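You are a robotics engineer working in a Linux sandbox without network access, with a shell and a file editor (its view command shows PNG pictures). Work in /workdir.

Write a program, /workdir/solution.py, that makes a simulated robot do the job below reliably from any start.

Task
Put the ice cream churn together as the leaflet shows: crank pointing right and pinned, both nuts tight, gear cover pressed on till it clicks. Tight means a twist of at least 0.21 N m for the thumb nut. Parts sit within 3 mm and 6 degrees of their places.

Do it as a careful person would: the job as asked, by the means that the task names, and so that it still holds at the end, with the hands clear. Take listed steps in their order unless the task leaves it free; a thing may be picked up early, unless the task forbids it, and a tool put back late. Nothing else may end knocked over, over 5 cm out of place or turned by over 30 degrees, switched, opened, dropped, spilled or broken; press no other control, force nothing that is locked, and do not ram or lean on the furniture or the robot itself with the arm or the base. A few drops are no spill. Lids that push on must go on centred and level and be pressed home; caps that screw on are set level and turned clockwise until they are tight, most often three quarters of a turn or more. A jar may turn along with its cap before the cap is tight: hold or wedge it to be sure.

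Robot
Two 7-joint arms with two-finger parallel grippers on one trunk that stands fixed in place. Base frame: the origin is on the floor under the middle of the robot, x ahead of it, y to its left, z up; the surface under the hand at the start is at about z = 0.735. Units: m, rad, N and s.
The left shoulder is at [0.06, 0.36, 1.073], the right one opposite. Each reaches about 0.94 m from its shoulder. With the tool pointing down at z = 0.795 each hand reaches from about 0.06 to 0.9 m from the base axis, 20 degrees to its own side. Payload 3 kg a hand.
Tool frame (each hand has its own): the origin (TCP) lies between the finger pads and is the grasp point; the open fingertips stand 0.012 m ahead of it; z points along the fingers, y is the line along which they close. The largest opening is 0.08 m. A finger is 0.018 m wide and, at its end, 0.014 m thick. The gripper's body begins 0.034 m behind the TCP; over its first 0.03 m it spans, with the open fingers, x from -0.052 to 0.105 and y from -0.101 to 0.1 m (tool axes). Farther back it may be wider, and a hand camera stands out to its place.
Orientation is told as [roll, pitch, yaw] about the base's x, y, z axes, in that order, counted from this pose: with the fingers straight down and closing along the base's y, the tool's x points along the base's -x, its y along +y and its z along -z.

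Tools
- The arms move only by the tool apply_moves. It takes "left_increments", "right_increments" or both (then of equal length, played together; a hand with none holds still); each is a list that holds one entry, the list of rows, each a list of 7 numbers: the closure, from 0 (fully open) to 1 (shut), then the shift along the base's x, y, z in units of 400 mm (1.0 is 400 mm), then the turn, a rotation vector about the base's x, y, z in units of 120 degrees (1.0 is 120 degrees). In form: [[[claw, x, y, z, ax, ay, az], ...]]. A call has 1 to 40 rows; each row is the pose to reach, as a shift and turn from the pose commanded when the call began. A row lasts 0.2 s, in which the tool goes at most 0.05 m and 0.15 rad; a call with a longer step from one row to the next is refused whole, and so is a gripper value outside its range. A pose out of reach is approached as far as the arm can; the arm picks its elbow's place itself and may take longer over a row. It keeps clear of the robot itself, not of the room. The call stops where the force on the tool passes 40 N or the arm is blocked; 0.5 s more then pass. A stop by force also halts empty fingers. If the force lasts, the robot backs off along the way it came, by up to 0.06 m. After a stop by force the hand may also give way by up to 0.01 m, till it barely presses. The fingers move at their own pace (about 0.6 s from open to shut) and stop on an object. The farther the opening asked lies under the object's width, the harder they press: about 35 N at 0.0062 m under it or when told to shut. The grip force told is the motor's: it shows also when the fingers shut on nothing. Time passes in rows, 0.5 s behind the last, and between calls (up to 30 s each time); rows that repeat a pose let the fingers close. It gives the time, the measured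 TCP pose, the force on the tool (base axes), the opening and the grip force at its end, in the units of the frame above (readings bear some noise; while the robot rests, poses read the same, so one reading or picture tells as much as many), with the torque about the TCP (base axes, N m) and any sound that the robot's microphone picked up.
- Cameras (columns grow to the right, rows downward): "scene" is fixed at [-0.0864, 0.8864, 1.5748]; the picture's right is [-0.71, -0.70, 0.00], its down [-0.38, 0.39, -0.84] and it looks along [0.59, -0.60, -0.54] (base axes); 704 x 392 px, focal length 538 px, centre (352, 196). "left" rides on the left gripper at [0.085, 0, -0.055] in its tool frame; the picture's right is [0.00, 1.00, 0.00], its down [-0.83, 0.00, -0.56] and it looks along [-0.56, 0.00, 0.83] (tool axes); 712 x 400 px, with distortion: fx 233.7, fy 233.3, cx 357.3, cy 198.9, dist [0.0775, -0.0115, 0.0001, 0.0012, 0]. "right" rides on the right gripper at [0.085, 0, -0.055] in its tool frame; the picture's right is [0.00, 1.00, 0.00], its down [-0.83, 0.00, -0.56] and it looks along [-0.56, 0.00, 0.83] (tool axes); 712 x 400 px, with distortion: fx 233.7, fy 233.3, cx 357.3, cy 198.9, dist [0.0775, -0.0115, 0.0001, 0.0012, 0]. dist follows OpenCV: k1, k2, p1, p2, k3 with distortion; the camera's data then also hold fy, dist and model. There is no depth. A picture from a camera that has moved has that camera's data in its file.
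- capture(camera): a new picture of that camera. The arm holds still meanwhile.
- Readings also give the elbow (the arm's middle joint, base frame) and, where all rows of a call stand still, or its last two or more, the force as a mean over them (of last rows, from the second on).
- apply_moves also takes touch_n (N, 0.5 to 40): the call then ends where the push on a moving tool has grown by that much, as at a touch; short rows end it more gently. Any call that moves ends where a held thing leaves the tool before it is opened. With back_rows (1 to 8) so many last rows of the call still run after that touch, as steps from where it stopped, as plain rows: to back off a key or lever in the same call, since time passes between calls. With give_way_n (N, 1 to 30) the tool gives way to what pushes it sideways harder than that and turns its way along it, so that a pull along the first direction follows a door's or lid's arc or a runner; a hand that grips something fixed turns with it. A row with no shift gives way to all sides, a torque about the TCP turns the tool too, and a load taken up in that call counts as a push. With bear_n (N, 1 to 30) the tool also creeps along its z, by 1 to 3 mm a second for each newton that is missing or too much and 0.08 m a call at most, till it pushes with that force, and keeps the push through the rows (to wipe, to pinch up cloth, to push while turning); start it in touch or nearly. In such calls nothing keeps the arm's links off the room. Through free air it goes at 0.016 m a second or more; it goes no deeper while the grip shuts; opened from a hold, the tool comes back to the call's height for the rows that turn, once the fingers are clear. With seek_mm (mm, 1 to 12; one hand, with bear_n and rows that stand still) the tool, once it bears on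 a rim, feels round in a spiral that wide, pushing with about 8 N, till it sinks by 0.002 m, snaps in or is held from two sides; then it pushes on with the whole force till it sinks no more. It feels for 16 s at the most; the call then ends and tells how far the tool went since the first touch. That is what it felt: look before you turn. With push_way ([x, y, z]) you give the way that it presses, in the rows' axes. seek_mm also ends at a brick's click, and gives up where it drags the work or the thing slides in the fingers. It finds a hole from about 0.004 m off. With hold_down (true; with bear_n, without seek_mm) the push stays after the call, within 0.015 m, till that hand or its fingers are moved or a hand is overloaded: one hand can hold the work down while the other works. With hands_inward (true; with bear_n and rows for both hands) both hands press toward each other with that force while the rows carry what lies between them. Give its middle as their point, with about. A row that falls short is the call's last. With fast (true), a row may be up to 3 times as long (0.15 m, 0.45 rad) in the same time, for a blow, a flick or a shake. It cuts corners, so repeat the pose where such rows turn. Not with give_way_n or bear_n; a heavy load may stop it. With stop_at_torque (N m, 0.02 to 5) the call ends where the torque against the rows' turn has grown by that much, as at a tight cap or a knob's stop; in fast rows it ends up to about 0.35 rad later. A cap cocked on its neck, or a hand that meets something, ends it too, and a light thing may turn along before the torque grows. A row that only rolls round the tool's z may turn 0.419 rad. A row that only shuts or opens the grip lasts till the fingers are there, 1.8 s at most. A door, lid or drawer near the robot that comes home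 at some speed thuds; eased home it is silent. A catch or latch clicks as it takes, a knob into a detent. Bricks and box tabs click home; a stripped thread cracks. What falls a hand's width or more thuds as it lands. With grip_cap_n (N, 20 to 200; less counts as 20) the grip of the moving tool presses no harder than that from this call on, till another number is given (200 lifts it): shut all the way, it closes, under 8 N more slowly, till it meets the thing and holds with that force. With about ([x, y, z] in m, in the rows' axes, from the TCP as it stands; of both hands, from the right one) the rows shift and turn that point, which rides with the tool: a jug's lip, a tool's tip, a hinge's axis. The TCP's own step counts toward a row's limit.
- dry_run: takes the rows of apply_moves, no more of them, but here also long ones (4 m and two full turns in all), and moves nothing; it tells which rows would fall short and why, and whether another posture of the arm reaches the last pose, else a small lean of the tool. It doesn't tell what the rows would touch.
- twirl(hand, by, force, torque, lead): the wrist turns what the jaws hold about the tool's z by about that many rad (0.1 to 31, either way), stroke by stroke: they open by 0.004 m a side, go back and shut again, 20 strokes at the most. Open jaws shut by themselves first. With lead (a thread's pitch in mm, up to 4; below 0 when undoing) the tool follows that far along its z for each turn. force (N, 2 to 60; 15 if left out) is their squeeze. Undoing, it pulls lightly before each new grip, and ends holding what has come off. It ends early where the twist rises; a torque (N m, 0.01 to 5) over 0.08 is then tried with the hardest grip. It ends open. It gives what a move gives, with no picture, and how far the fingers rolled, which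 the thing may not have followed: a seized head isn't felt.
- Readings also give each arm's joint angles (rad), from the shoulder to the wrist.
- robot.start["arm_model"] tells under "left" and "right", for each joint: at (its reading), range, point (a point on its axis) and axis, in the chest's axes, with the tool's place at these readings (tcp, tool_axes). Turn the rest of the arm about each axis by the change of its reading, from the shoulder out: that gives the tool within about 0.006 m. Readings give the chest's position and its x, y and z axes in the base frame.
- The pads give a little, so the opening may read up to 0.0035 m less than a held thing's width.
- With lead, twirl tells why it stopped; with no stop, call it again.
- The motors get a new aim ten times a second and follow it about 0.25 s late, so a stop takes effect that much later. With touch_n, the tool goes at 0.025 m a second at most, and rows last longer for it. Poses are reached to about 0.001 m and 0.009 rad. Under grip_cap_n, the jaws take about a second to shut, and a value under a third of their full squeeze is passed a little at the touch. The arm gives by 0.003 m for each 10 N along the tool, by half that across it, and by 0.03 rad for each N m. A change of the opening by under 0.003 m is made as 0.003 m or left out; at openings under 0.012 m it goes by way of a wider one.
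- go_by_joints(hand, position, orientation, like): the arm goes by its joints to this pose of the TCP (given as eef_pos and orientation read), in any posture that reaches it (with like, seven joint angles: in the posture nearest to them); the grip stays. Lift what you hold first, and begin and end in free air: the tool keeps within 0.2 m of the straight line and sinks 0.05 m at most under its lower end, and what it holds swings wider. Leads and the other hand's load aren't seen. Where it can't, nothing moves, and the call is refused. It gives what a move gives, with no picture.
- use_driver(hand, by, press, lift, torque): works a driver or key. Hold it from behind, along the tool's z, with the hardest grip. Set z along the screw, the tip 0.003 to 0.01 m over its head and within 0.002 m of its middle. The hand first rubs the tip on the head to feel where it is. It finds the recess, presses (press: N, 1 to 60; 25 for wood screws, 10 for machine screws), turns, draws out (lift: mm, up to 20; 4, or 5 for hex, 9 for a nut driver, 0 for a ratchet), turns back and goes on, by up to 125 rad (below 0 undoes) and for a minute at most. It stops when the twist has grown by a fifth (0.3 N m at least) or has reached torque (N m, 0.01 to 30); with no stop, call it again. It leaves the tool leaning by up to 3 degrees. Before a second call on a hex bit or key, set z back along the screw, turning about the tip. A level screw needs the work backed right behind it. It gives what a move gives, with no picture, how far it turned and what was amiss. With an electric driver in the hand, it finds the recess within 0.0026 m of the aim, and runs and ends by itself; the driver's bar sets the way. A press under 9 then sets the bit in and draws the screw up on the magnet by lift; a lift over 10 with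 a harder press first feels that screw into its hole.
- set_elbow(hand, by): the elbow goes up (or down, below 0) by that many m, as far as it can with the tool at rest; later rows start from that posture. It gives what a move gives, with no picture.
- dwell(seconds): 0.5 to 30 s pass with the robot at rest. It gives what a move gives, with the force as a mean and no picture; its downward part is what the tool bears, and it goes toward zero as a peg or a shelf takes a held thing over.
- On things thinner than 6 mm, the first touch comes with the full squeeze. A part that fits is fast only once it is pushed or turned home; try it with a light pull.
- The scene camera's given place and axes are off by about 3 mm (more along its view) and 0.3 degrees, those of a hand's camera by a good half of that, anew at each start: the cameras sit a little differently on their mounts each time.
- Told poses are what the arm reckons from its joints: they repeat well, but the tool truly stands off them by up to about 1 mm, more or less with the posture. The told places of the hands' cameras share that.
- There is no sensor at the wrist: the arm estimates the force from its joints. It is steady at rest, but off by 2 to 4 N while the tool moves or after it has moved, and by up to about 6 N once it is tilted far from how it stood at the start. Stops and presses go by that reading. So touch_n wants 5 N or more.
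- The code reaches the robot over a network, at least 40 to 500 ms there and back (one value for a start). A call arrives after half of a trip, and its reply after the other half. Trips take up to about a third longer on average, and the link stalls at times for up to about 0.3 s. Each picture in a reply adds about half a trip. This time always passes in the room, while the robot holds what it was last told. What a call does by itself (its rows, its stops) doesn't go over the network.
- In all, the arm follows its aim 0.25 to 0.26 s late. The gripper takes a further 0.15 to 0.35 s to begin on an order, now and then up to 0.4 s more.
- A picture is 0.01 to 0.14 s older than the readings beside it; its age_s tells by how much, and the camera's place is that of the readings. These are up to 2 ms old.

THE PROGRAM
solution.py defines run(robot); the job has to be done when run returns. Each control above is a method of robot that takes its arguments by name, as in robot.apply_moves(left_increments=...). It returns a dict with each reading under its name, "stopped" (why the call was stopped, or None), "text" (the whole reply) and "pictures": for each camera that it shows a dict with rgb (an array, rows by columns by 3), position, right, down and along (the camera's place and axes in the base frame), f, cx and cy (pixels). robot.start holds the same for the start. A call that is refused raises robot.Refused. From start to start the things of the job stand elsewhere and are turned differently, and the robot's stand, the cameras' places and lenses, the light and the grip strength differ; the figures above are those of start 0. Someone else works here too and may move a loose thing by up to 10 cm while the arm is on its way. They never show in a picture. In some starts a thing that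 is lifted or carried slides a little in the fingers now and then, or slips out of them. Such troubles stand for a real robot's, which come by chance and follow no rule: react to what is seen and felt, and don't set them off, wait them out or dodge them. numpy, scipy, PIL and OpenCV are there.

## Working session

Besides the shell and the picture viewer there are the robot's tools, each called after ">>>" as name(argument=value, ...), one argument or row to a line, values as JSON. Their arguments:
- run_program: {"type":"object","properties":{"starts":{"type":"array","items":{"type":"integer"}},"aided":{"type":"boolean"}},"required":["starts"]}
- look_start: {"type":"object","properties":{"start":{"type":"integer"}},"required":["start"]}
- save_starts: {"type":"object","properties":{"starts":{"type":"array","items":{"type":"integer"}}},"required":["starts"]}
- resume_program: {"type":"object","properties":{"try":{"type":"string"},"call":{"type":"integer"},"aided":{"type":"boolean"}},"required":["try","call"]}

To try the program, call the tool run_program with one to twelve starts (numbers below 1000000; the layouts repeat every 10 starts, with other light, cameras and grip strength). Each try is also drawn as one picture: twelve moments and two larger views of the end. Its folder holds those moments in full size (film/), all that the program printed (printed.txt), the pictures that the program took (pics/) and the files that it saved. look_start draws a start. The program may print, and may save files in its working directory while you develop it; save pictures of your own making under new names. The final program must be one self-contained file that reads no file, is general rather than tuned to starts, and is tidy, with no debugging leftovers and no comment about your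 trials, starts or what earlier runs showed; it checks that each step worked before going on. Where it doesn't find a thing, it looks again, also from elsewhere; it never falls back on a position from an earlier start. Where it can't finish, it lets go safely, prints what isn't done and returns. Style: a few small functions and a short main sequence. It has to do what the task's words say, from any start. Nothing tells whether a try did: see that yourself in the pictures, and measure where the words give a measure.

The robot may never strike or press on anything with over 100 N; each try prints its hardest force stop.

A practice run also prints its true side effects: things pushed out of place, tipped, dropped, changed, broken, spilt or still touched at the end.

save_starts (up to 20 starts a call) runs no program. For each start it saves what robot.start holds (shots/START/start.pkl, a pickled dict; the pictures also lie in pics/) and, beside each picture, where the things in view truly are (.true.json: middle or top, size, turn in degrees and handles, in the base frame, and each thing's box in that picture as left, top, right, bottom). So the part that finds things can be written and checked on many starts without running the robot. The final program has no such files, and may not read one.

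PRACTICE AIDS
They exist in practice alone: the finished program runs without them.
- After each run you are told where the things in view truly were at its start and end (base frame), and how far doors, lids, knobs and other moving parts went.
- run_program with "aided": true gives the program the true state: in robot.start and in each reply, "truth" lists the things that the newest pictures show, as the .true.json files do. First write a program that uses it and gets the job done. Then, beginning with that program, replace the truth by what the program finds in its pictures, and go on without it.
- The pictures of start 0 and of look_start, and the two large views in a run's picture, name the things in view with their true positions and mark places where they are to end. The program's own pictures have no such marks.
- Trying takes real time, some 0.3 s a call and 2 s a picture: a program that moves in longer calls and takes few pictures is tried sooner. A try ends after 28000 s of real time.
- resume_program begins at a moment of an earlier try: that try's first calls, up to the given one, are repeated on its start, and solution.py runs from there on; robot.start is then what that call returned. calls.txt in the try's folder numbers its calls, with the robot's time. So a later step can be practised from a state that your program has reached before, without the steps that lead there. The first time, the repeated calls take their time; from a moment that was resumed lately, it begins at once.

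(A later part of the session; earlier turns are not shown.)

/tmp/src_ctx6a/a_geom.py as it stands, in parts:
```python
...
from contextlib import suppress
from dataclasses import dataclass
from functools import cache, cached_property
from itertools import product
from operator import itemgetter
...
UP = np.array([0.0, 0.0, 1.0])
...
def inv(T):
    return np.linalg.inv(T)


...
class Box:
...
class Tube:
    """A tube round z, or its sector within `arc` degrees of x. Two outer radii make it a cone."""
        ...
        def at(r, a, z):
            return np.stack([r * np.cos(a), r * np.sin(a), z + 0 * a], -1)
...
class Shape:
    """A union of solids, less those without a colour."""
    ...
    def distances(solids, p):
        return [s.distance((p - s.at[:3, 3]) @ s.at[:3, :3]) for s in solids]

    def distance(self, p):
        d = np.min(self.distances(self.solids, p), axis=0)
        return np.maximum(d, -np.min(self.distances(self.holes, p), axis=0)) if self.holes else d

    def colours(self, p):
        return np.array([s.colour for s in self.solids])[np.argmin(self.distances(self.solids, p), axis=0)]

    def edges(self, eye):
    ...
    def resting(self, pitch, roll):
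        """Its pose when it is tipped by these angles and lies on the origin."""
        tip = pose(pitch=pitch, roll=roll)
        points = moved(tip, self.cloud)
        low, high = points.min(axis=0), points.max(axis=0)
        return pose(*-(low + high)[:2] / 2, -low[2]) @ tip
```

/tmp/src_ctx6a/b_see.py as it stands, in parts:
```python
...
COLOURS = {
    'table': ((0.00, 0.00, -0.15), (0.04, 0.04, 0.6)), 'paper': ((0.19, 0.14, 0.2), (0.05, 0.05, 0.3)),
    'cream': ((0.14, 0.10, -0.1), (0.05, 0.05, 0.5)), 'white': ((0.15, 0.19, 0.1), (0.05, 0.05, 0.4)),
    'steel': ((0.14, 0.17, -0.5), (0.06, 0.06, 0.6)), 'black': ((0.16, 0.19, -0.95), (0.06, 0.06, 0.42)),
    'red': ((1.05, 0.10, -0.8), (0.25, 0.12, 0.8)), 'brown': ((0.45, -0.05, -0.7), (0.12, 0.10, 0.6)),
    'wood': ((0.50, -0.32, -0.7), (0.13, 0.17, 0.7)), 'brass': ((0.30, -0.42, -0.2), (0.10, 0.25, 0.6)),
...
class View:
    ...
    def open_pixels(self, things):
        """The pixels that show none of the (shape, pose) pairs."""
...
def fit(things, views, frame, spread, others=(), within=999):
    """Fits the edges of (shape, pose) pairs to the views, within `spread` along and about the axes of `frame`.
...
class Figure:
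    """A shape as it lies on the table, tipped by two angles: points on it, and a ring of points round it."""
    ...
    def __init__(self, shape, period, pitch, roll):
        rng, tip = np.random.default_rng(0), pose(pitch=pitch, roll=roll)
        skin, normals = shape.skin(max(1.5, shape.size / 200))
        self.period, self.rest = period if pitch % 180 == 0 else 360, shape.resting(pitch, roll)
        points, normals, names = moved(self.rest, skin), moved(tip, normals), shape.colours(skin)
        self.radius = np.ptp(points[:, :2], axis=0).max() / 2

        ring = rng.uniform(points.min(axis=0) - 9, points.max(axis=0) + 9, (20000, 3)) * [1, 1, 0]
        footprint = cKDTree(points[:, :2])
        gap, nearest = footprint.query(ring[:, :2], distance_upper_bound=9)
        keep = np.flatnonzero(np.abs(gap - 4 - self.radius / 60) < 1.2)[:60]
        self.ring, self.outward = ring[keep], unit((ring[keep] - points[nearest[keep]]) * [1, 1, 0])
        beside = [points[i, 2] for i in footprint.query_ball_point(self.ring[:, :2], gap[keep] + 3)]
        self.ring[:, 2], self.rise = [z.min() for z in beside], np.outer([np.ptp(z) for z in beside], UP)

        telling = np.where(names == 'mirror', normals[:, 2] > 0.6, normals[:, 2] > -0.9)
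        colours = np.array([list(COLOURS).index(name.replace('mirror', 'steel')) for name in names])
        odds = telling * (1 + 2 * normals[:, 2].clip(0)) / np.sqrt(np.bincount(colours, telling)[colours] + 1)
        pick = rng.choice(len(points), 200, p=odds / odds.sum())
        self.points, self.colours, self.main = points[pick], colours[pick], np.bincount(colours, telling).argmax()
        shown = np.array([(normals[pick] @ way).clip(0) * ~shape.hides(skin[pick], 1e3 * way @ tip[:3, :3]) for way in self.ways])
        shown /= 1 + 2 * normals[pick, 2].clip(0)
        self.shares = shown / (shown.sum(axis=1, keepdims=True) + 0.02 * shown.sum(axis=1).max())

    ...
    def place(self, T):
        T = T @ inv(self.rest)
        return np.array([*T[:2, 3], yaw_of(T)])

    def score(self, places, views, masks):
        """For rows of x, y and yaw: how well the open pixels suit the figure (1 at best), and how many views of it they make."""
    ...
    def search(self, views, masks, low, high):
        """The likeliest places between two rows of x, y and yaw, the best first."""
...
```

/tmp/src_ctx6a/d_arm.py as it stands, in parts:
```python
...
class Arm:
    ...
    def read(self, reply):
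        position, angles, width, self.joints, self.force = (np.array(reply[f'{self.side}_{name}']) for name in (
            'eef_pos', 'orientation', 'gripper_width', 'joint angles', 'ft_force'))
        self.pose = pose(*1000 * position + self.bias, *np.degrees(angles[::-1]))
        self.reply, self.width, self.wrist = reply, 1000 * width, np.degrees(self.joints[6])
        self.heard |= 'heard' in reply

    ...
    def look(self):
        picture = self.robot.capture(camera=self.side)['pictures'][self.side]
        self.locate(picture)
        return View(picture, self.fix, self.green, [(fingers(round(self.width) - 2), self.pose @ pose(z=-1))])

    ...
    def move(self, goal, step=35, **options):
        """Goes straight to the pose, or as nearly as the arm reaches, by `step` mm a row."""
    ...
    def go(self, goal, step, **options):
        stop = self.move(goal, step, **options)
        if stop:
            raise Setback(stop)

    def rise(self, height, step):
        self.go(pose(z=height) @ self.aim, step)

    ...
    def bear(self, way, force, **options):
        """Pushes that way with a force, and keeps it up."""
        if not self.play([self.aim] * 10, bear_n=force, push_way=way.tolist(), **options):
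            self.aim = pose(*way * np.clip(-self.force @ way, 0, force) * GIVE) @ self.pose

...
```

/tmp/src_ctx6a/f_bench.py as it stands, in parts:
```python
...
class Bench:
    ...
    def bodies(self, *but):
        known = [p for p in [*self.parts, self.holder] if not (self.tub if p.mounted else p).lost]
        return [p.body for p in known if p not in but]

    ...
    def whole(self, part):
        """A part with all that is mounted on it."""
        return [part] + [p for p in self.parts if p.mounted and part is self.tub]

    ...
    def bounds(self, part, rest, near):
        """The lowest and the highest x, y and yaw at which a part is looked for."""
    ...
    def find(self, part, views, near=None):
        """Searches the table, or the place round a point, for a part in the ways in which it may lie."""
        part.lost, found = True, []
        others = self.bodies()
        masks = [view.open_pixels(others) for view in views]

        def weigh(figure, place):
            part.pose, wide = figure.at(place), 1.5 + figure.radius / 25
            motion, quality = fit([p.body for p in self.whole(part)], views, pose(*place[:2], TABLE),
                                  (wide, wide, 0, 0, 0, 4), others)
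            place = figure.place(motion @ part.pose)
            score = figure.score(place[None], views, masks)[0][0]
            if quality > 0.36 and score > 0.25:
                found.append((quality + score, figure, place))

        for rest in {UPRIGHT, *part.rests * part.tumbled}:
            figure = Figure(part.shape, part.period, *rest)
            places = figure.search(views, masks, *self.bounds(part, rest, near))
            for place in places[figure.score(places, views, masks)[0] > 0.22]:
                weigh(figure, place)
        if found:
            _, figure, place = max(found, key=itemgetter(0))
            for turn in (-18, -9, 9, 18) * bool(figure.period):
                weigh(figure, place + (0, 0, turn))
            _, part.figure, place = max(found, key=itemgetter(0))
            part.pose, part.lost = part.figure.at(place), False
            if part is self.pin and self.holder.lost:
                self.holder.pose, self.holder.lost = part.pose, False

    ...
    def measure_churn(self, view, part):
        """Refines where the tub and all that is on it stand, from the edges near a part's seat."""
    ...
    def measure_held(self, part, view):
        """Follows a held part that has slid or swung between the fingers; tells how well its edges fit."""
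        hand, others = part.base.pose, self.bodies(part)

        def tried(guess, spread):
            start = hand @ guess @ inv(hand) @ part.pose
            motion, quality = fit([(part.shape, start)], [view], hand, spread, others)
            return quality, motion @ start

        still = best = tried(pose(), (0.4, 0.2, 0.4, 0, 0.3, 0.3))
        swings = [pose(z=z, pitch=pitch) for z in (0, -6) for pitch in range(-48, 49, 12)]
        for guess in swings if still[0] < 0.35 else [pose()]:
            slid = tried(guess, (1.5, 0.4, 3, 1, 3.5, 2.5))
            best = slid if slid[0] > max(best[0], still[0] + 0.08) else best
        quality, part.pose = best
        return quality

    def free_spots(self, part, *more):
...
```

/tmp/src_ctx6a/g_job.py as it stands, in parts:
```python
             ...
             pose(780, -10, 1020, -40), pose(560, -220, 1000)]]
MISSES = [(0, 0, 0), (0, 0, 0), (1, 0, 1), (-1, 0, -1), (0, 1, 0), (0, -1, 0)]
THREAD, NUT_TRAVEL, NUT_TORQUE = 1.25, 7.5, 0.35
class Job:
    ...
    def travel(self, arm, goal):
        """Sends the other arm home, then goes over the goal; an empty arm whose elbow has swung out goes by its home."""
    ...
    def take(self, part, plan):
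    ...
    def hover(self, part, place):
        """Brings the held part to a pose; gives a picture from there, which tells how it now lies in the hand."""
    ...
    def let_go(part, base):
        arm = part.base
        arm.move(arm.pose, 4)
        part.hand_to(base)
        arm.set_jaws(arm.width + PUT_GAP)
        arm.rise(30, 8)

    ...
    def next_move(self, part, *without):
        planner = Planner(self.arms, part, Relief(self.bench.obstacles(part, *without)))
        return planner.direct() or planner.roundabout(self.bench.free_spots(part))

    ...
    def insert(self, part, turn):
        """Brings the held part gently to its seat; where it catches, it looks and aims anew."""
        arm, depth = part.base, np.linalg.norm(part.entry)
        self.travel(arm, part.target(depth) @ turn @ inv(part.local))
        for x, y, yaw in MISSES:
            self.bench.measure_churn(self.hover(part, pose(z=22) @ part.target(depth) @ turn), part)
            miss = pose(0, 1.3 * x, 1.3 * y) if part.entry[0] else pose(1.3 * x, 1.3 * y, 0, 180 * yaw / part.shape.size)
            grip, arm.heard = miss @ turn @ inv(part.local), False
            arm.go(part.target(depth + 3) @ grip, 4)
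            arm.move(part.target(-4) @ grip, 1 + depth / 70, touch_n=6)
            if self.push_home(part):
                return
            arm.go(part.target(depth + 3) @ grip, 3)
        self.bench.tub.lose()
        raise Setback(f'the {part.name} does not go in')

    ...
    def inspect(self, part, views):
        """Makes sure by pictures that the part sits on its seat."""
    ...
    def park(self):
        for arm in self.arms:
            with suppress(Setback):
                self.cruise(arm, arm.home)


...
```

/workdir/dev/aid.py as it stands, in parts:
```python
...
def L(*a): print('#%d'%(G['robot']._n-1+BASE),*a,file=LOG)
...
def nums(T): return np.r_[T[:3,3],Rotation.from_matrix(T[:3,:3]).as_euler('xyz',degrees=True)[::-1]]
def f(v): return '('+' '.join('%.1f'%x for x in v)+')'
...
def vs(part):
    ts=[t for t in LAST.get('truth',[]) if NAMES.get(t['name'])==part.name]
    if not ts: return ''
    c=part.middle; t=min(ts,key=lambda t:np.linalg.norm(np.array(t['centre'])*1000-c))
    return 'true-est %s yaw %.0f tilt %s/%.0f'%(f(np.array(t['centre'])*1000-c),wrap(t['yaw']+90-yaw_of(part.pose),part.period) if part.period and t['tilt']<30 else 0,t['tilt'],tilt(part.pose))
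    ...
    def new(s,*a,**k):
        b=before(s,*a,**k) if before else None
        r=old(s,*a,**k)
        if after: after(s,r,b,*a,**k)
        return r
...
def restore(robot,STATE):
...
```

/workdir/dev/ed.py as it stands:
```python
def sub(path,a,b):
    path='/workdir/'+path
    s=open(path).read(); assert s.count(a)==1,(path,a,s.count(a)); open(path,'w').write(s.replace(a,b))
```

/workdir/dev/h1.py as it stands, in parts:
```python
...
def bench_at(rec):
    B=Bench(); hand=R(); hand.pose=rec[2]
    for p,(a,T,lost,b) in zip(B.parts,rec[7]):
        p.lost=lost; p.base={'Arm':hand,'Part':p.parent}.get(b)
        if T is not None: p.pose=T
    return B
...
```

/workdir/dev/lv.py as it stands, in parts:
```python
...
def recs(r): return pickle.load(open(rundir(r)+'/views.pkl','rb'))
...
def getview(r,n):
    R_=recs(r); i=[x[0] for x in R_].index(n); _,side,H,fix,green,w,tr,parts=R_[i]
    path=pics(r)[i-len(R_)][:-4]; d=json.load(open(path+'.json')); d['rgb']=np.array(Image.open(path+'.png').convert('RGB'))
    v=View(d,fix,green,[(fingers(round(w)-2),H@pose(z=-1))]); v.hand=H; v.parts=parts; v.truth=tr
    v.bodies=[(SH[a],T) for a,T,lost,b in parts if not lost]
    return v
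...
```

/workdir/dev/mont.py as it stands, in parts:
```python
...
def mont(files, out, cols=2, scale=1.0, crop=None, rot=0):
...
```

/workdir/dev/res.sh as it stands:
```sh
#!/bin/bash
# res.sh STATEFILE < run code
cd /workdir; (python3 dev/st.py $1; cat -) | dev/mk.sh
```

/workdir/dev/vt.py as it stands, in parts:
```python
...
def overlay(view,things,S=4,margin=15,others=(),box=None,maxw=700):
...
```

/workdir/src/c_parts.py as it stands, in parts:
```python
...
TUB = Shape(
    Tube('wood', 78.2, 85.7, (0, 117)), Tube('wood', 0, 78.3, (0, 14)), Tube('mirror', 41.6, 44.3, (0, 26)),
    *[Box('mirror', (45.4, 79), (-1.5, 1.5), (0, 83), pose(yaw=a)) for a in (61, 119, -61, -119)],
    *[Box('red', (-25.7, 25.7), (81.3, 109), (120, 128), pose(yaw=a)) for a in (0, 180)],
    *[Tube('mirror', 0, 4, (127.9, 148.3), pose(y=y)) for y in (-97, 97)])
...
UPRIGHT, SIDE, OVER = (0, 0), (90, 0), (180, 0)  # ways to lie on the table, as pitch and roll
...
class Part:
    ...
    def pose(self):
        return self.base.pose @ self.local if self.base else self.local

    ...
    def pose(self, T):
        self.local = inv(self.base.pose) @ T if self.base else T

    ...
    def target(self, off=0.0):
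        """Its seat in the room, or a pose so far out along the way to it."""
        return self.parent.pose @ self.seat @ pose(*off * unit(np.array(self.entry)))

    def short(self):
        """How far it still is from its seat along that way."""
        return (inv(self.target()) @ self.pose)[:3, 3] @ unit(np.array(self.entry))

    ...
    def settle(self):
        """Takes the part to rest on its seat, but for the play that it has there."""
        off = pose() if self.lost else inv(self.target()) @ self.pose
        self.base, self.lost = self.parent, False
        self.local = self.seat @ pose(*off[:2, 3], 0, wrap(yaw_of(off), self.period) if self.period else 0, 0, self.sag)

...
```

View /tmp/m.png

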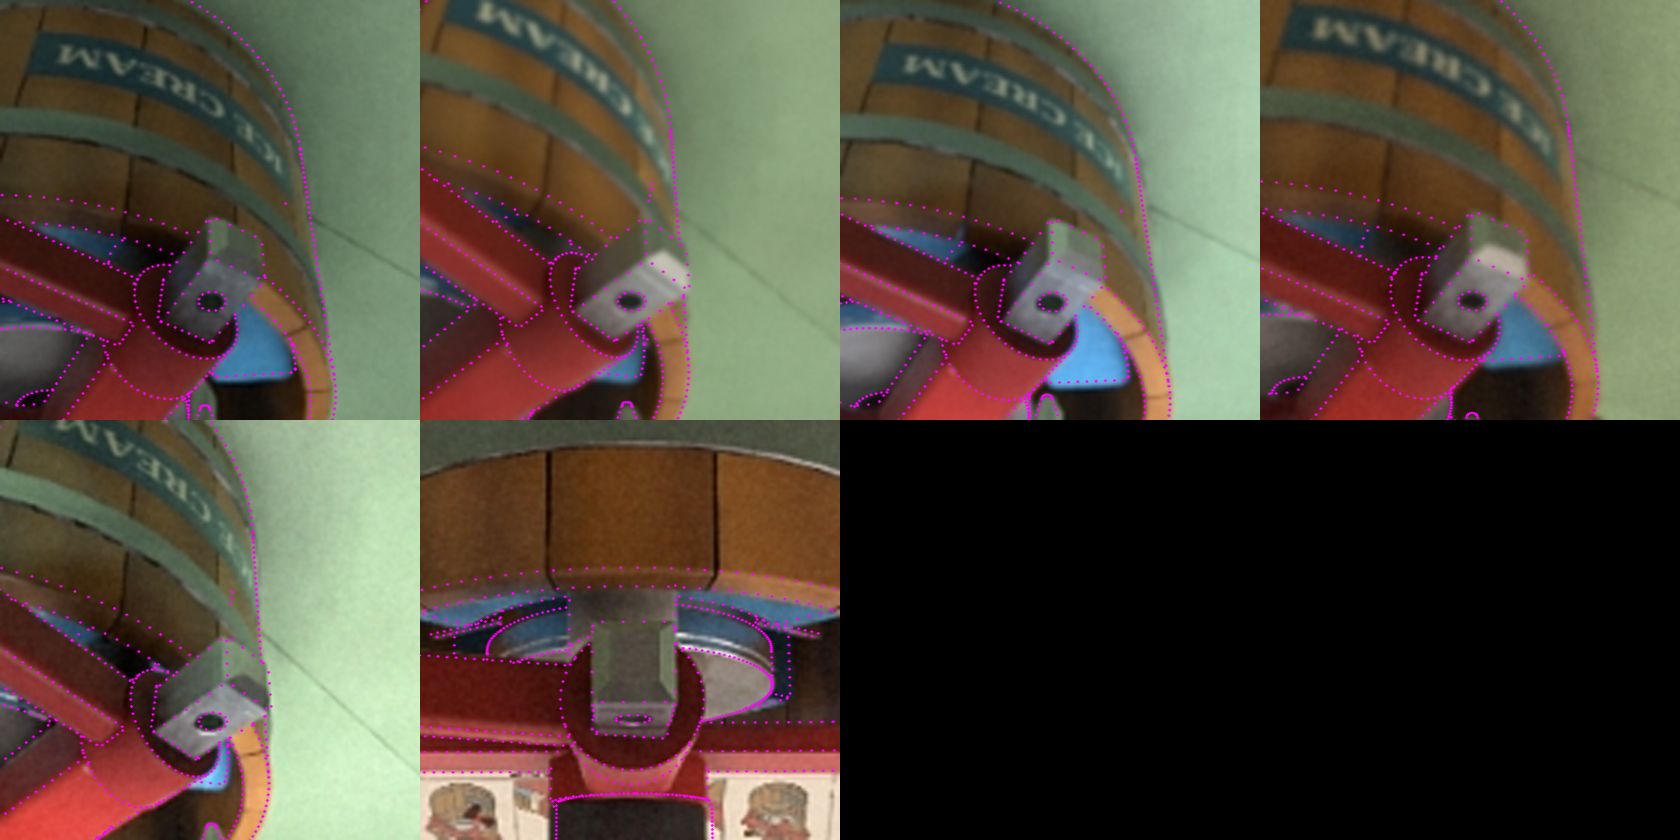

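```bash
cd /workdir; cat > /tmp/e2.py <<'EOF'
exec(open('/workdir/dev/ed.py').read())
sub('src/f_bench.py','''        still = best = tried(pose(), (0.4, 0.2, 0.4, 0, 0.3, 0.3))
        swings = [pose(z=z, pitch=pitch) for z in (0, -6) for pitch in range(-48, 49, 12)]
        for guess in swings if still[0] < 0.35 else [pose()]:
            slid = tried(guess, (1.5, 0.4, 3, 1, 3.5, 2.5))
            best = slid if slid[0] > max(best[0], still[0] + 0.08) else best
        quality, part.pose = best
        return quality
''','''        def better(old, new):
            return new if new[0] > old[0] + 0.08 else old

        swing = min(1, part.shape.size / 120) ** 2 * np.array([1, 3.5, 2.5])  # small parts hardly swing
        best = better(tried(pose(), (0.4, 0.2, 0.4, 0, 0.3, 0.3)), tried(pose(), (1.2, 0.4, 3, *swing)))
        if best[0] < 0.35:
            guesses = [pose(z=z, pitch=pitch) for z in (0, -6) for pitch in range(-48, 49, 12)]
            best = better(best, max((tried(guess, (1.5, 0.4, 3, 1, 3.5, 2.5)) for guess in guesses), key=itemgetter(0)))
        quality, part.pose = best
        return quality
''')
EOF
python3 /tmp/e2.py; ls runs/033_start5/state_37*; bash dev/res.sh runs/033_start5/state_376.pkl <<'EOF'
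def run(robot):
    job,i=restore(robot,STATE); B=job.bench; pin=B.pin; cr=B.parts[-2]
    cr.lost=True; cr.settle()
    plan=job.next_move(pin); turn=inv(pin.target())@plan.end
    job.take(pin,plan); arm=plan.arm; depth=21
    job.travel(arm, pin.target(depth) @ turn @ inv(pin.local))
    for x,y,mm in [(0,0,4),(3.5,0,4),(0,3.5,4),(0,-3.5,4),(-3,3,6),(0,4.5,8),(0,0,4)]:
        B.measure_churn(job.hover(pin, pose(z=22) @ pin.target(depth) @ turn), pin)
        grip=pose(x,y)@turn@inv(pin.local)
        arm.go(pin.target(depth+3)@grip,4)
        arm.move(pin.target(-4)@grip,1.3,touch_n=6)
        L('TRY',x,y,mm,'off',f(nums(inv(pin.target()@turn)@pin.pose)))
        if pin.short()>pin.catch:
            t=arm.reply['t']; arm.bear(-UP,8,seek_mm=mm)
            L('SEEK %.1fs'%(arm.reply['t']-t),'off',f(nums(inv(pin.target()@turn)@pin.pose)),arm.reply['text'][-420:].replace('\n',' | '))
        arm.look(); L('  now',vs(pin))
        arm.aim=arm.pose; arm.rise(28,4)
    job.insert(pin,turn); job.let_go(pin,pin.parent); job.inspect(pin,[arm.look()]); job.park()
EOF
```

```text
runs/033_start5/state_376.pkl
```

>>> resume_program(
  try="033_start5",
  call=376,
  aided=true,
)

```text
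start 5: the program ran to its end; ended at 1364 s after 73 calls; force stops 0; side effects: none; picture: runs/034_start5/film.png
truly, at the start (base frame, m): churn tub middle [0.776, 0.085, 0.809], turned -92.0 degrees; cream can middle [0.859, 0.271, 0.784], turned -111.0 degrees; churn dasher middle [0.967, 0.362, 0.799], turned -79.0 degrees; can lid middle [0.73, 0.304, 0.746], turned -69.0 degrees; freezer pack middle [0.768, 0.451, 0.79], turned -91.0 degrees; freezer pack middle [0.685, 0.481, 0.79], turned -75.0 degrees; gear frame middle [0.839, -0.173, 0.745], turned -86.0 degrees; drive gear middle [0.716, -0.247, 0.748], turned -98.0 degrees; churn crank middle [0.633, -0.142, 0.747], turned -75.0 degrees; crank pin middle [0.625, -0.065, 0.753], turned -90.0 degrees; thumb nut middle [0.63, 0.305, 0.744], turned -71.0 degrees; thumb nut middle [0.633, 0.139, 0.744], turned -112.0 degrees; gear cover middle [0.611, -0.279, 0.747], turned -124.0 degrees
truly, at the end (base frame, m): churn tub middle [0.725, 0.087, 0.809], turned -86.0 degrees; cream can middle [0.724, 0.087, 0.798], turned -149.0 degrees; churn dasher middle [0.725, 0.086, 0.817], turned -85.0 degrees; can lid middle [0.725, 0.087, 0.851], turned -142.0 degrees; freezer pack middle [0.674, 0.084, 0.804], turned 94.0 degrees; freezer pack middle [0.775, 0.089, 0.804], turned -85.0 degrees; gear frame middle [0.693, 0.085, 0.873], turned -86.0 degrees; drive gear middle [0.724, 0.087, 0.884], turned -86.0 degrees; churn crank middle [0.625, 0.045, 0.873], turned -86.0 degrees; crank pin middle [0.628, 0.08, 0.88], turned -88.0 degrees; thumb nut middle [0.731, -0.01, 0.88], turned -105.0 degrees; thumb nut middle [0.718, 0.184, 0.88], turned -141.0 degrees; gear cover middle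 [0.725, 0.087, 0.892], turned -99.0 degrees
```

```bash
cd /workdir; cut -c1-600 runs/034_start5/log.txt
```

```text
#376 take pin right (623.1 -68.2 771.1 52.7 -18.0 0.0) -> (624.7 78.3 898.6 49.2 -18.0 0.0) cpu 10
#379   meas pin q0.65 d (0.6 -2.4 0.0 -0.0) true-est (1.3 -1.1 0.1) yaw 0 tilt 0/0
#382   meas pin q0.60 d (0.4 0.7 0.0 -0.0) true-est (1.6 -0.3 0.1) yaw 0 tilt 0/0
#386   took w13.5
#390   held pin q0.71 d (-0.1 -0.0 -0.1 -0.0 0.0 0.0) true-est (1.3 0.3 0.5) yaw 0 tilt 0/0
#390   churn d (-0.3 -0.3 -0.4) true-est (1.8 0.2 -0.2) yaw 0
#392     r (624.8 78.5 897.8 48.7 -17.8 0.9) F (1.7 1.1 0.3) w13.5 TOUCH 
#392 TRY 0 0 4 off (-0.3 -0.1 -1.0 0.1 -0.4 -0.2)
#393   now true-est (1.5 -0.6 1.1) yaw 0 tilt 1/0
#396   held pin q0.74 d (-0.0 -0.0 -0.1 0.0 0.0 0.0) true-est (1.6 -0.6 1.0) yaw 0 tilt 0/0
#396   churn d (0.3 -0.1 -0.2) true-est (1.4 0.4 -0.2) yaw 0
#398     r (629.0 78.8 917.2 48.8 -18.2 0.7) F (2.0 3.9 -0.5) w13.5 TOUCH 
#398 TRY 3.5 0 4 off (-4.4 -0.0 18.4 0.3 0.1 -0.3)
#399     r (625.9 77.1 898.0 48.6 -18.2 0.6) F (-0.6 4.1 3.3) w13.5 it sank and bears again, or is held from two  {'the right tool went since the first touch': [-0.0031, -0.0019, -0.0191]}
#399   BEAR 8 moved (-3.1 -1.7 -19.2)
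#399 SEEK 6.7s off (-1.3 1.5 -0.8 0.0 0.1 -0.2) 52, 0.459, -0.126] | right_elbow: [0.2789, -0.2441, 1.2861] | right joints allow a turn about the tool's z of: [2.793, -4.014] | the right tool went since the first touch: [-0.0031, -0.0019, -0.0191] | chest position: [0.0, -0.0, 1.0731] | chest axes: [[1.0, 0.0, 0.0], [0.0, 1.0, 0.0], [0.0, 0.0, 1.0]] | stopped in row 10 (right hand): it sank and bears again, or is held from two sides; the commanded pose is now the measured one
#400   now true-est (1.9 -0.1 1.4) yaw 0 tilt 2/0
#403   held pin q0.74 d (0.2 0.0 0.3 -0.0 0.0 -0.0) true-est (1.2 0.0 0.6) yaw 0 tilt 2/0
#403   churn d (-0.1 -0.0 -0.0) true-est (1.5 0.4 -0.2) yaw 0
#405     r (624.2 82.5 916.5 48.6 -17.9 0.4) F (1.5 1.9 2.6) w13.5 TOUCH 
#405 TRY 0 3.5 4 off (0.0 -3.8 17.9 -0.0 0.0 0.1)
#406     r (624.5 86.4 900.0 48.6 -18.5 0.5) F (0.0 2.8 1.8) w13.8 it sank and bears again, or is held from two  {'the right tool went since the first touch': [0.0002, 0.0035, -0.0166]}
#406   BEAR 8 moved (0.3 3.9 -16.5)
#406 SEEK 5.9s off (-0.8 -8.0 1.4 -0.0 0.4 -0.4) -0.159, 0.461, -0.11] | right_elbow: [0.2783, -0.2408, 1.285] | right joints allow a turn about the tool's z of: [2.793, -4.014] | the right tool went since the first touch: [0.0002, 0.0035, -0.0166] | chest position: [0.0, -0.0, 1.0731] | chest axes: [[1.0, 0.0, 0.0], [0.0, 1.0, 0.0], [0.0, 0.0, 1.0]] | stopped in row 10 (right hand): it sank and bears again, or is held from two sides; the commanded pose is now the measured one
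#407   now true-est (1.4 -0.0 1.1) yaw 0 tilt 2/1
#410   held pin q0.71 d (0.1 0.1 0.2 -0.0 -0.0 0.0) true-est (1.3 -0.4 0.6) yaw 0 tilt 2/0
#410   churn d (-0.2 -0.3 -0.2) true-est (1.7 0.7 -0.2) yaw 1
#412     r (624.4 74.3 916.3 48.2 -17.8 0.3) F (1.9 1.1 1.4) w13.8 TOUCH 
#412 TRY 0 -3.5 4 off (0.1 4.4 17.9 -0.3 0.0 0.2)
#413     r (625.7 77.6 898.2 48.3 -18.4 0.2) F (2.9 -0.2 1.4) w13.8 it sank and bears again, or is held from two  {'the right tool went since the first touch': [0.0009, 0.0029, -0.0183]}
#413   BEAR 8 moved (1.3 3.3 -18.1)
#413 SEEK 6.0s off (-1.7 1.0 -0.1 -0.2 0.5 -0.1)  -0.161, 0.45, -0.11] | right_elbow: [0.2779, -0.243, 1.2869] | right joints allow a turn about the tool's z of: [2.793, -4.014] | the right tool went since the first touch: [0.0009, 0.0029, -0.0183] | chest position: [0.0, -0.0, 1.0731] | chest axes: [[1.0, 0.0, 0.0], [0.0, 1.0, 0.0], [0.0, 0.0, 1.0]] | stopped in row 10 (right hand): it sank and bears again, or is held from two sides; the commanded pose is now the measured one
#414   now true-est (1.6 0.3 1.0) yaw 0 tilt 1/1
#417   held pin q0.75 d (0.2 0.0 0.3 -0.0 0.0 -0.0) true-est (0.8 0.1 1.1) yaw 0 tilt 1/0
#417   churn d (0.0 -0.3 -0.1) true-est (1.6 1.0 -0.2) yaw 1
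#419     r (621.4 81.8 916.1 48.2 -17.9 0.5) F (3.3 2.2 2.6) w13.8 TOUCH 
#419 TRY -3 3 6 off (2.7 -3.6 18.1 -0.1 -0.0 0.0)
#420     r (624.7 78.9 898.1 48.4 -18.4 -0.0) F (2.0 3.2 1.9) w13.8 it sank and bears again, or is held from two  {'the right tool went since the first touch': [0.0029, -0.0026, -0.0178]}
#420   BEAR 8 moved (3.3 -2.9 -18.0)
#420 SEEK 6.7s off (-0.8 -0.5 0.2 -0.1 0.6 0.0) .164, 0.449, -0.105] | right_elbow: [0.277, -0.2418, 1.2869] | right joints allow a turn about the tool's z of: [2.793, -4.014] | the right tool went since the first touch: [0.0029, -0.0026, -0.0178] | chest position: [0.0, -0.0, 1.0731] | chest axes: [[1.0, 0.0, 0.0], [0.0, 1.0, 0.0], [0.0, 0.0, 1.0]] | stopped in row 10 (right hand): it sank and bears again, or is held from two sides; the commanded pose is now the measured one
#421   now true-est (1.8 0.1 1.5) yaw 0 tilt 0/1
#424   held pin q0.74 d (0.2 -0.1 0.3 0.0 0.0 0.0) true-est (1.7 -0.7 0.8) yaw 0 tilt 0/0
#424   churn d (-0.2 0.2 0.1) true-est (1.9 0.9 -0.2) yaw 1
#426     r (623.8 82.4 916.2 48.2 -17.8 0.8) F (-0.1 2.5 0.9) w13.8 TOUCH 
#426 TRY 0 4.5 8 off (0.1 -4.1 18.5 -0.1 -0.3 -0.1)
#427     r (624.0 78.7 898.5 48.4 -18.4 -0.6) F (1.5 5.6 2.1) w13.8 it sank and bears again, or is held from two  {'the right tool went since the first touch': [-0.0003, -0.0039, -0.0178]}
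#427   BEAR 8 moved (0.2 -3.7 -17.7)
#427 SEEK 5.2s off (-0.7 -0.1 0.8 -0.3 1.0 0.4) 176, 0.447, -0.089] | right_elbow: [0.2759, -0.2411, 1.287] | right joints allow a turn about the tool's z of: [2.793, -4.014] | the right tool went since the first touch: [-0.0003, -0.0039, -0.0178] | chest position: [0.0, -0.0, 1.0731] | chest axes: [[1.0, 0.0, 0.0], [0.0, 1.0, 0.0], [0.0, 0.0, 1.0]] | stopped in row 10 (right hand): it sank and bears again, or is held from two sides; the commanded pose is now the measured one
#428   now true-est (1.7 0.0 1.4) yaw 0 tilt 1/1
#431   held pin q0.78 d (0.1 -0.1 0.1 0.0 0.0 0.0) true-est (0.8 -0.4 0.5) yaw 0 tilt 0/0
#431   churn d (0.3 0.1 0.0) true-est (1.6 0.8 -0.2) yaw 1
#433     r (624.6 77.9 898.1 48.5 -18.1 0.8) F (1.2 4.5 0.9) w13.8 TOUCH 
#433 TRY 0 0 4 off (-0.4 0.3 0.5 0.2 -0.1 -0.3)
#434   now true-est (1.4 -0.2 0.9) yaw 0 tilt 1/0
#439   held pin q0.77 d (-0.0 -0.0 0.0 0.0 0.0 0.0) true-est (1.1 0.0 0.6) yaw 0 tilt 1/0
#439   churn d (0.1 0.1 0.0) true-est (1.5 0.7 -0.2) yaw 1
#441     r (624.6 78.2 897.7 48.2 -17.8 0.3) F (-0.7 3.2 1.0) w13.8 TOUCH 
#442   in pin (-0.5 0.5 -0.2 -0.3 0.4 0.2)
#446   meas pin q0.57 d (-0.7 -0.6 0.0 -0.0) true-est (1.9 0.7 -0.4) yaw 0 tilt 0/0
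```

```bash
cd /workdir; cat > /tmp/e3.py <<'EOF'
exec(open('/workdir/dev/ed.py').read())
sub('src/g_job.py','''MISSES = [(0, 0, 0), (0, 0, 0), (1, 0, 1), (-1, 0, -1), (0, 1, 0), (0, -1, 0)]''',
'''MISSES = [(0, 0, 0), (0, 0, 0), (1.3, 0, 1), (-1.3, 0, -1), (0, 1.3, 0), (0, -1.3, 0), *product((2, -2), (2, -2), [0])]''')
sub('src/g_job.py','''pose(0, 1.3 * x, 1.3 * y) if part.entry[0] else pose(1.3 * x, 1.3 * y, 0, 180 * yaw / part.shape.size)''','''pose(0, x, y) if part.entry[0] else pose(x, y, 0, 180 * yaw / part.shape.size)''')
EOF
python3 /tmp/e3.py; cat > /tmp/t.py <<'EOF'
import sys; sys.argv=['x']
exec(open('/workdir/dev/h1.py').read().split("if __name__")[0])
r='033_start3'; R_=recs(r); print([x[0] for x in R_ if 440<x[0]<475])
ns=[x[0] for x in R_ if 448<x[0]<=459]; views=[getview(r,n) for n in ns]
rec=[x for x in R_ if x[0]==ns[-1]][0]; B=bench_at(rec); cr=B.parts[-2]; cr.lost=True; cr.settle()
tub=B.tub; T=tub.pose; fig=Figure(TUB,180,0,0); others=B.bodies(); print(len(others))
masks=[v.open_pixels(others) for v in views]
print('true place',fig.place(T),fig.score(fig.place(T)[None],views,masks))
pl=fig.search(views,masks,*B.bounds(tub,UPRIGHT,None)); print(pl, fig.score(pl,views,masks)[0].round(2).tolist())
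print(fit([p.body for p in B.whole(tub)],views,pose(*T[:3,3]),(5,5,0,0,0,4),others)[1])
mont([overlay(v,[p.body for p in B.whole(tub)],1,box=(0,0,712,400),maxw=2000) for v in views],'/tmp/m.png',2)
EOF
python3 /tmp/t.py
```

```text
[444, 448, 452, 454, 457, 459, 462, 464, 466, 469, 471, 473]
1
true place [725.7  79.8  -6.1] (array([0.2]), array([2.4]))
[[ 728.    83.4   -5.4]
 [ 654.3   50.   -47.3]
 [ 727.9   77.3  -82.9]
 [ 733.8   20.5    9.4]
 [ 727.6   79.6  -34. ]
 [ 724.2   85.1   39.9]
 [ 613.1  120.8 -100. ]
 [ 651.4   34.7  -80.8]] [0.21, 0.13, 0.09, 0.09, 0.08, 0.08, 0.07, 0.06]
0.5190821814036185
```

View /tmp/m.png

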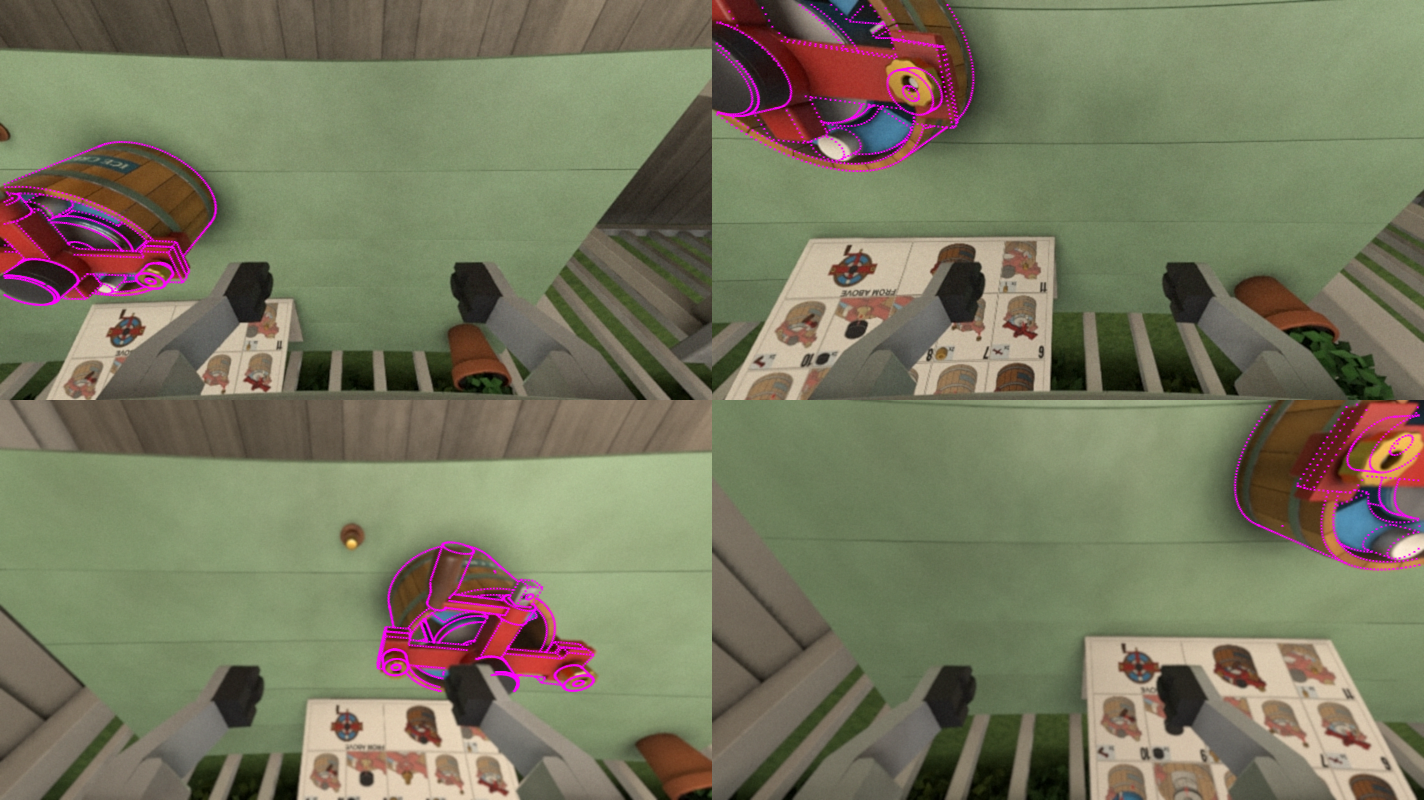

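```bash
cd /workdir; cat > /tmp/e4.py <<'EOF'
exec(open('/workdir/dev/ed.py').read())
sub('src/c_parts.py','''    Tube('wood', 78.2, 85.7, (0, 117)), Tube('wood', 0, 78.3, (0, 14)), Tube('mirror', 41.6, 44.3, (0, 26)),
    *[Box('mirror', (45.4, 79), (-1.5, 1.5), (0, 83), pose(yaw=a)) for a in (61, 119, -61, -119)],''',
'''    Tube('wood', 79, 85.7, (0, 117)), Tube('inside', 78.2, 80, (0, 117)), Tube('inside', 0, 78.3, (0, 14)),
    Tube('inside', 41.6, 44.3, (0, 26)),
    *[Box('inside', (45.4, 79), (-1.5, 1.5), (0, 83), pose(yaw=a)) for a in (61, 119, -61, -119)],''')
sub('src/b_see.py','''        telling = np.where(names == 'mirror', normals[:, 2] > 0.6, normals[:, 2] > -0.9)
        colours = np.array([list(COLOURS).index(name.replace('mirror', 'steel')) for name in names])''',
'''        telling = np.where(names == 'mirror', normals[:, 2] > 0.6, normals[:, 2] > -0.9) & (names != 'inside')
        colours = np.array([list(COLOURS).index(name if name in COLOURS else 'steel') for name in names])''')
EOF
python3 /tmp/e4.py; python3 /tmp/t.py; cat dev/f1.py; ls dev/t*.py; head -30 dev/t8.py
```

```text
[444, 448, 452, 454, 457, 459, 462, 464, 466, 469, 471, 473]
1
true place [725.7  79.8  -6.1] (array([0.3]), array([2.6]))
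[[728.7  80.7 -26.2]
 [728.   80.7 -73.4]
 [727.1  77.2  25.4]
 [729.1  82.   56.4]
 [760.6  23.7   7.4]
 [755.7 166.1 -16.7]
 [652.1  92.9 -70.9]
 [654.2  10.4 -47.1]] [0.23, 0.22, 0.19, 0.17, 0.08, 0.05, 0.05, 0.03]
0.5190821814036161
exec(open('/workdir/dev/sv.py').read())
spots=np.array(list(product(range(520,1100,4),range(-480,620,4))))
FIG={k:Figure(v) for k,v in SH.items()}
for n in map(int,sys.argv[1:]):
    views,things,start=survey_data(n); known=[]; t0=time.time(); out=[]
    for name in 'tub pack pack frame lid can dasher crank cover gear nut nut pin leaflet'.split():
        sh=SH[name]; F=FIG[name]; masks=[v.open_pixels(known) for v in views]
        ps=F.search(views,masks,spots,45 if name=='leaflet' else 360); c,s=F.score(ps,views,masks); res=[]; done=[]
        for p,ci in zip(ps,c):
            if ci<min(0.25,c[0]-0.1) or any(np.linalg.norm(p[:2]-d[:2])<F.radius/3 and (not PER[name] or abs(wrap(p[2]-d[2],PER[name]))<15) for d in done): continue
            done.append(p); T=F.at(p); sp=1.5+F.radius/25
            m,q=fit([(sh,T)],views,pose(*T[:3,3]),(sp,sp,0,0,0,4*bool(PER[name])),known); T2=m@T
            c2=F.score(np.array([[*T2[:2,3],yaw_of(T2)]]),views,masks)[0][0]
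            res.append((q+c2,q,c2,T,T2))
        res.sort(key=lambda r:-r[0]); _,q,c2,T,T2=res[0]
        other=max([r[0] for r in res if apart(r[4],T2)[0]>8 or (PER[name] and abs(wrap(yaw_of(r[4])-yaw_of(T2),PER[name]))>10)]+[0])
        known.append((sh,T2))
        tr=[U for a,U in things if a==name]
        e=''
        if tr:
            U=min(tr,key=lambda U:np.linalg.norm(U[:2,3]-T[:2,3])); e=' '.join('%.0f/%.0f'%(np.linalg.norm(U[:2,3]-X[:2,3]),wrap(yaw_of(U)-yaw_of(X),PER[name]) if PER[name] else 0) for X in(T2,))
        out.append('%s %.0f+%.0f(%.0f) %s'%(name[:3],100*c2,100*q,100*other,e))
    print(n,'%.0fs'%(time.time()-t0),'|'.join(out))
    mont([overlay(v,known,1,box=(0,0,712,400),maxw=712) for v in views],f'/tmp/f{n}.png',2)
dev/t1.py
dev/t2.py
dev/t3.py
dev/t4.py
dev/t5.py
dev/t6.py
dev/t7.py
dev/t8.py
dev/tr.py
from vt import *
from shots import shots
fs=shots(16)
ps,ar=pickle.load(open('/workdir/runs/015_start4/state_143.pkl','rb')); fix=ar[0][0]; print(fix[:3,3])
P=churn()
for p,(T,m) in zip(P,ps): p.pose,p.mounted=T,m
print(nums(P[0].pose),nums(P[6].pose))
ims=[]
for f,w,y in [(fs[-8],27,-97),(fs[-7],7,-97),(fs[-6],0,-97),(fs[-11],42,97),(shots(15)[-5],27,97)]:
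    v=load(f,fix,w); print(f[-14:],nums(v.hand))
    c=moved(P[0].pose,[0,y,140]); bodies=[p.body for p in P if p.mounted]
    nut=[(NUT,v.hand@pose(z=-14.5))] if w==27 else []
    for within,sp in ((130,(2,2,0,0,0,1)),(130,(2,2,2,0,0,1)),(40,(2,2,0,0,0,1)),(12,(2,2,0,0,0,0))):
        m,q=fit(bodies,[v],pose(*c),sp,nut,within); print('  ',within,sp,moved(m,c),'%.2f'%yaw_of(m),'%.2f'%q)
    if nut:
        for sp in ((1.5,.7,.2,1,2,1),(1.5,1,0,0,0,0),(1.5,1,1.5,0,0,0)):
            m2,q=fit(nut,[v],v.hand,sp); print('   nut',nums(inv(v.hand)@m2@nut[0][1]),'%.2f'%q)
        m,q=fit(bodies,[v],pose(*c),(2,2,0,0,0,1),nut,130)
        u=v.project(c).astype(int)
        ims.append(overlay(v,[(s,m@T) for s,T in bodies]+nut,S=3.5,box=(max(0,u[0]-110),max(0,u[1]-110),u[0]+110,min(400,u[1]+130)),maxw=800))
mont(ims,'/tmp/m.png',2)
```

```bash
cd /workdir; cat > /tmp/e5.py <<'EOF'
exec(open('/workdir/dev/ed.py').read())
sub('src/c_parts.py','''    Tube('wood', 79, 85.7, (0, 117)), Tube('inside', 78.2, 80, (0, 117)), Tube('inside', 0, 78.3, (0, 14)),
    Tube('inside', 41.6, 44.3, (0, 26)),
    *[Box('inside', (45.4, 79), (-1.5, 1.5), (0, 83), pose(yaw=a)) for a in (61, 119, -61, -119)],''',
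'''    Tube('wood', 78.2, 85.7, (0, 117)), Tube('wood', 0, 78.3, (0, 14)), Tube('mirror', 41.6, 44.3, (0, 26)),
    *[Box('mirror', (45.4, 79), (-1.5, 1.5), (0, 83), pose(yaw=a)) for a in (61, 119, -61, -119)],''')
sub('src/b_see.py','''        telling = np.where(names == 'mirror', normals[:, 2] > 0.6, normals[:, 2] > -0.9) & (names != 'inside')
        colours = np.array([list(COLOURS).index(name if name in COLOURS else 'steel') for name in names])''',
'''        telling = np.where(names == 'mirror', normals[:, 2] > 0.6, normals[:, 2] > -0.9)
        colours = np.array([list(COLOURS).index(name.replace('mirror', 'steel')) for name in names])''')
sub('src/a_geom.py','''from dataclasses import dataclass
from functools import cache, cached_property
''','''from copy import copy
from dataclasses import dataclass
from functools import cache, cached_property, reduce
''')
sub('src/a_geom.py','''        return [s.distance((p - s.at[:3, 3]) @ s.at[:3, :3]) for s in solids]

    def distance(self, p):
        d = np.min(self.distances(self.solids, p), axis=0)
        return np.maximum(d, -np.min(self.distances(self.holes, p), axis=0)) if self.holes else d

    def colours(self, p):
        return np.array([s.colour for s in self.solids])[np.argmin(self.distances(self.solids, p), axis=0)]
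''','''        return (s.distance((p - s.at[:3, 3]) @ s.at[:3, :3]) for s in solids)

    def distance(self, p):
        solid, hole = (reduce(np.minimum, self.distances(group, p), np.inf) for group in (self.solids, self.holes))
        return np.maximum(solid, -hole)

    def colours(self, p):
        return np.array([s.colour for s in self.solids])[np.argmin(list(self.distances(self.solids, p)), axis=0)]
''')
sub('src/a_geom.py','''        return pose(*-(low + high)[:2] / 2, -low[2]) @ tip
''','''        return pose(*-(low + high)[:2] / 2, -low[2]) @ tip


def joined(bodies):
    """The shape that (shape, pose) pairs make together, in the axes of the first."""
    solids = []
    for shape, T in bodies:
        for solid in map(copy, shape.solids):
            solid.at = inv(bodies[0][1]) @ T @ solid.at
            solids.append(solid)
    return Shape(*solids) if len(bodies) > 1 else bodies[0][0]
''')
sub('src/f_bench.py','''            figure = Figure(part.shape, part.period, *rest)
''','''            figure = Figure(shape, part.period, *rest)
''')
sub('src/f_bench.py','''        others = self.bodies()
        masks''','''        shape, others = joined([p.body for p in self.whole(part)]), self.bodies()
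        masks''')
sub('src/a_geom.py','''    solids = []
    for shape, T in bodies:
        for solid in map(copy, shape.solids):
            solid.at = inv(bodies[0][1]) @ T @ solid.at
            solids.append(solid)
    return Shape(*solids) if len(bodies) > 1 else bodies[0][0]
''','''    if len(bodies) == 1:
        return bodies[0][0]
    solids = [(copy(solid), T) for shape, T in bodies for solid in shape.solids]
    for solid, T in solids:
        solid.at = inv(bodies[0][1]) @ T @ solid.at
    return Shape(*[solid for solid, _ in solids])
''')
EOF
python3 /tmp/e5.py; cat > /tmp/t.py <<'EOF'
import sys; sys.argv=['x']
exec(open('/workdir/dev/h1.py').read().split("if __name__")[0])
for r,a,b in [('033_start3',448,459),('033_start5',445,456)]:
    R_=recs(r); ns=[x[0] for x in R_ if a<x[0]<=b]; views=[getview(r,n) for n in ns]
    rec=[x for x in R_ if x[0]==ns[-1]][0]; B=bench_at(rec); cr=B.parts[-2]; cr.lost=True; cr.settle()
    tub=B.tub; T=tub.pose; t0=time.time(); fig=Figure(joined([p.body for p in B.whole(tub)]),180,0,0); others=B.bodies(); print(time.time()-t0)
    masks=[v.open_pixels(others) for v in views]
    print('true place',fig.place(T),fig.score(fig.place(T)[None],views,masks))
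    pl=fig.search(views,masks,*B.bounds(tub,UPRIGHT,None)); print(pl[:3], fig.score(pl,views,masks)[0].round(2).tolist())
    t0=time.time(); B.find(tub,views); print(tub.lost,nums(tub.pose),nums(T),time.time()-t0)
EOF
python3 /tmp/t.py
```

```text
16.616985082626343
true place [703.7  82.2  -6.1] (array([0.3]), array([2.3]))
[[706.1  87.1  -5. ]
 [704.   74.1  23.2]
 [719.5  58.3  69.9]] [0.32, 0.11, 0.11, 0.08, 0.06, 0.02, -0.01, -0.01]
False [726.1  81.1 735.   -2.6   0.    0. ] [725.7  79.8 735.   -6.1   0.    0. ] 24.383042812347412
15.888401985168457
true place [700.9  86.6   4.7] (array([0.3]), array([2.2]))
[[704.   86.9   5.1]
 [724.9 103.7 -98.7]
 [700.1  91.5 -23.8]] [0.27, 0.13, 0.07, 0.06, -0.02, -0.04, -0.04, -0.05]
True [726.6  88.7 735.    5.1   0.    0. ] [723.5  88.3 735.    4.7   0.    0. ] 18.476475715637207
```

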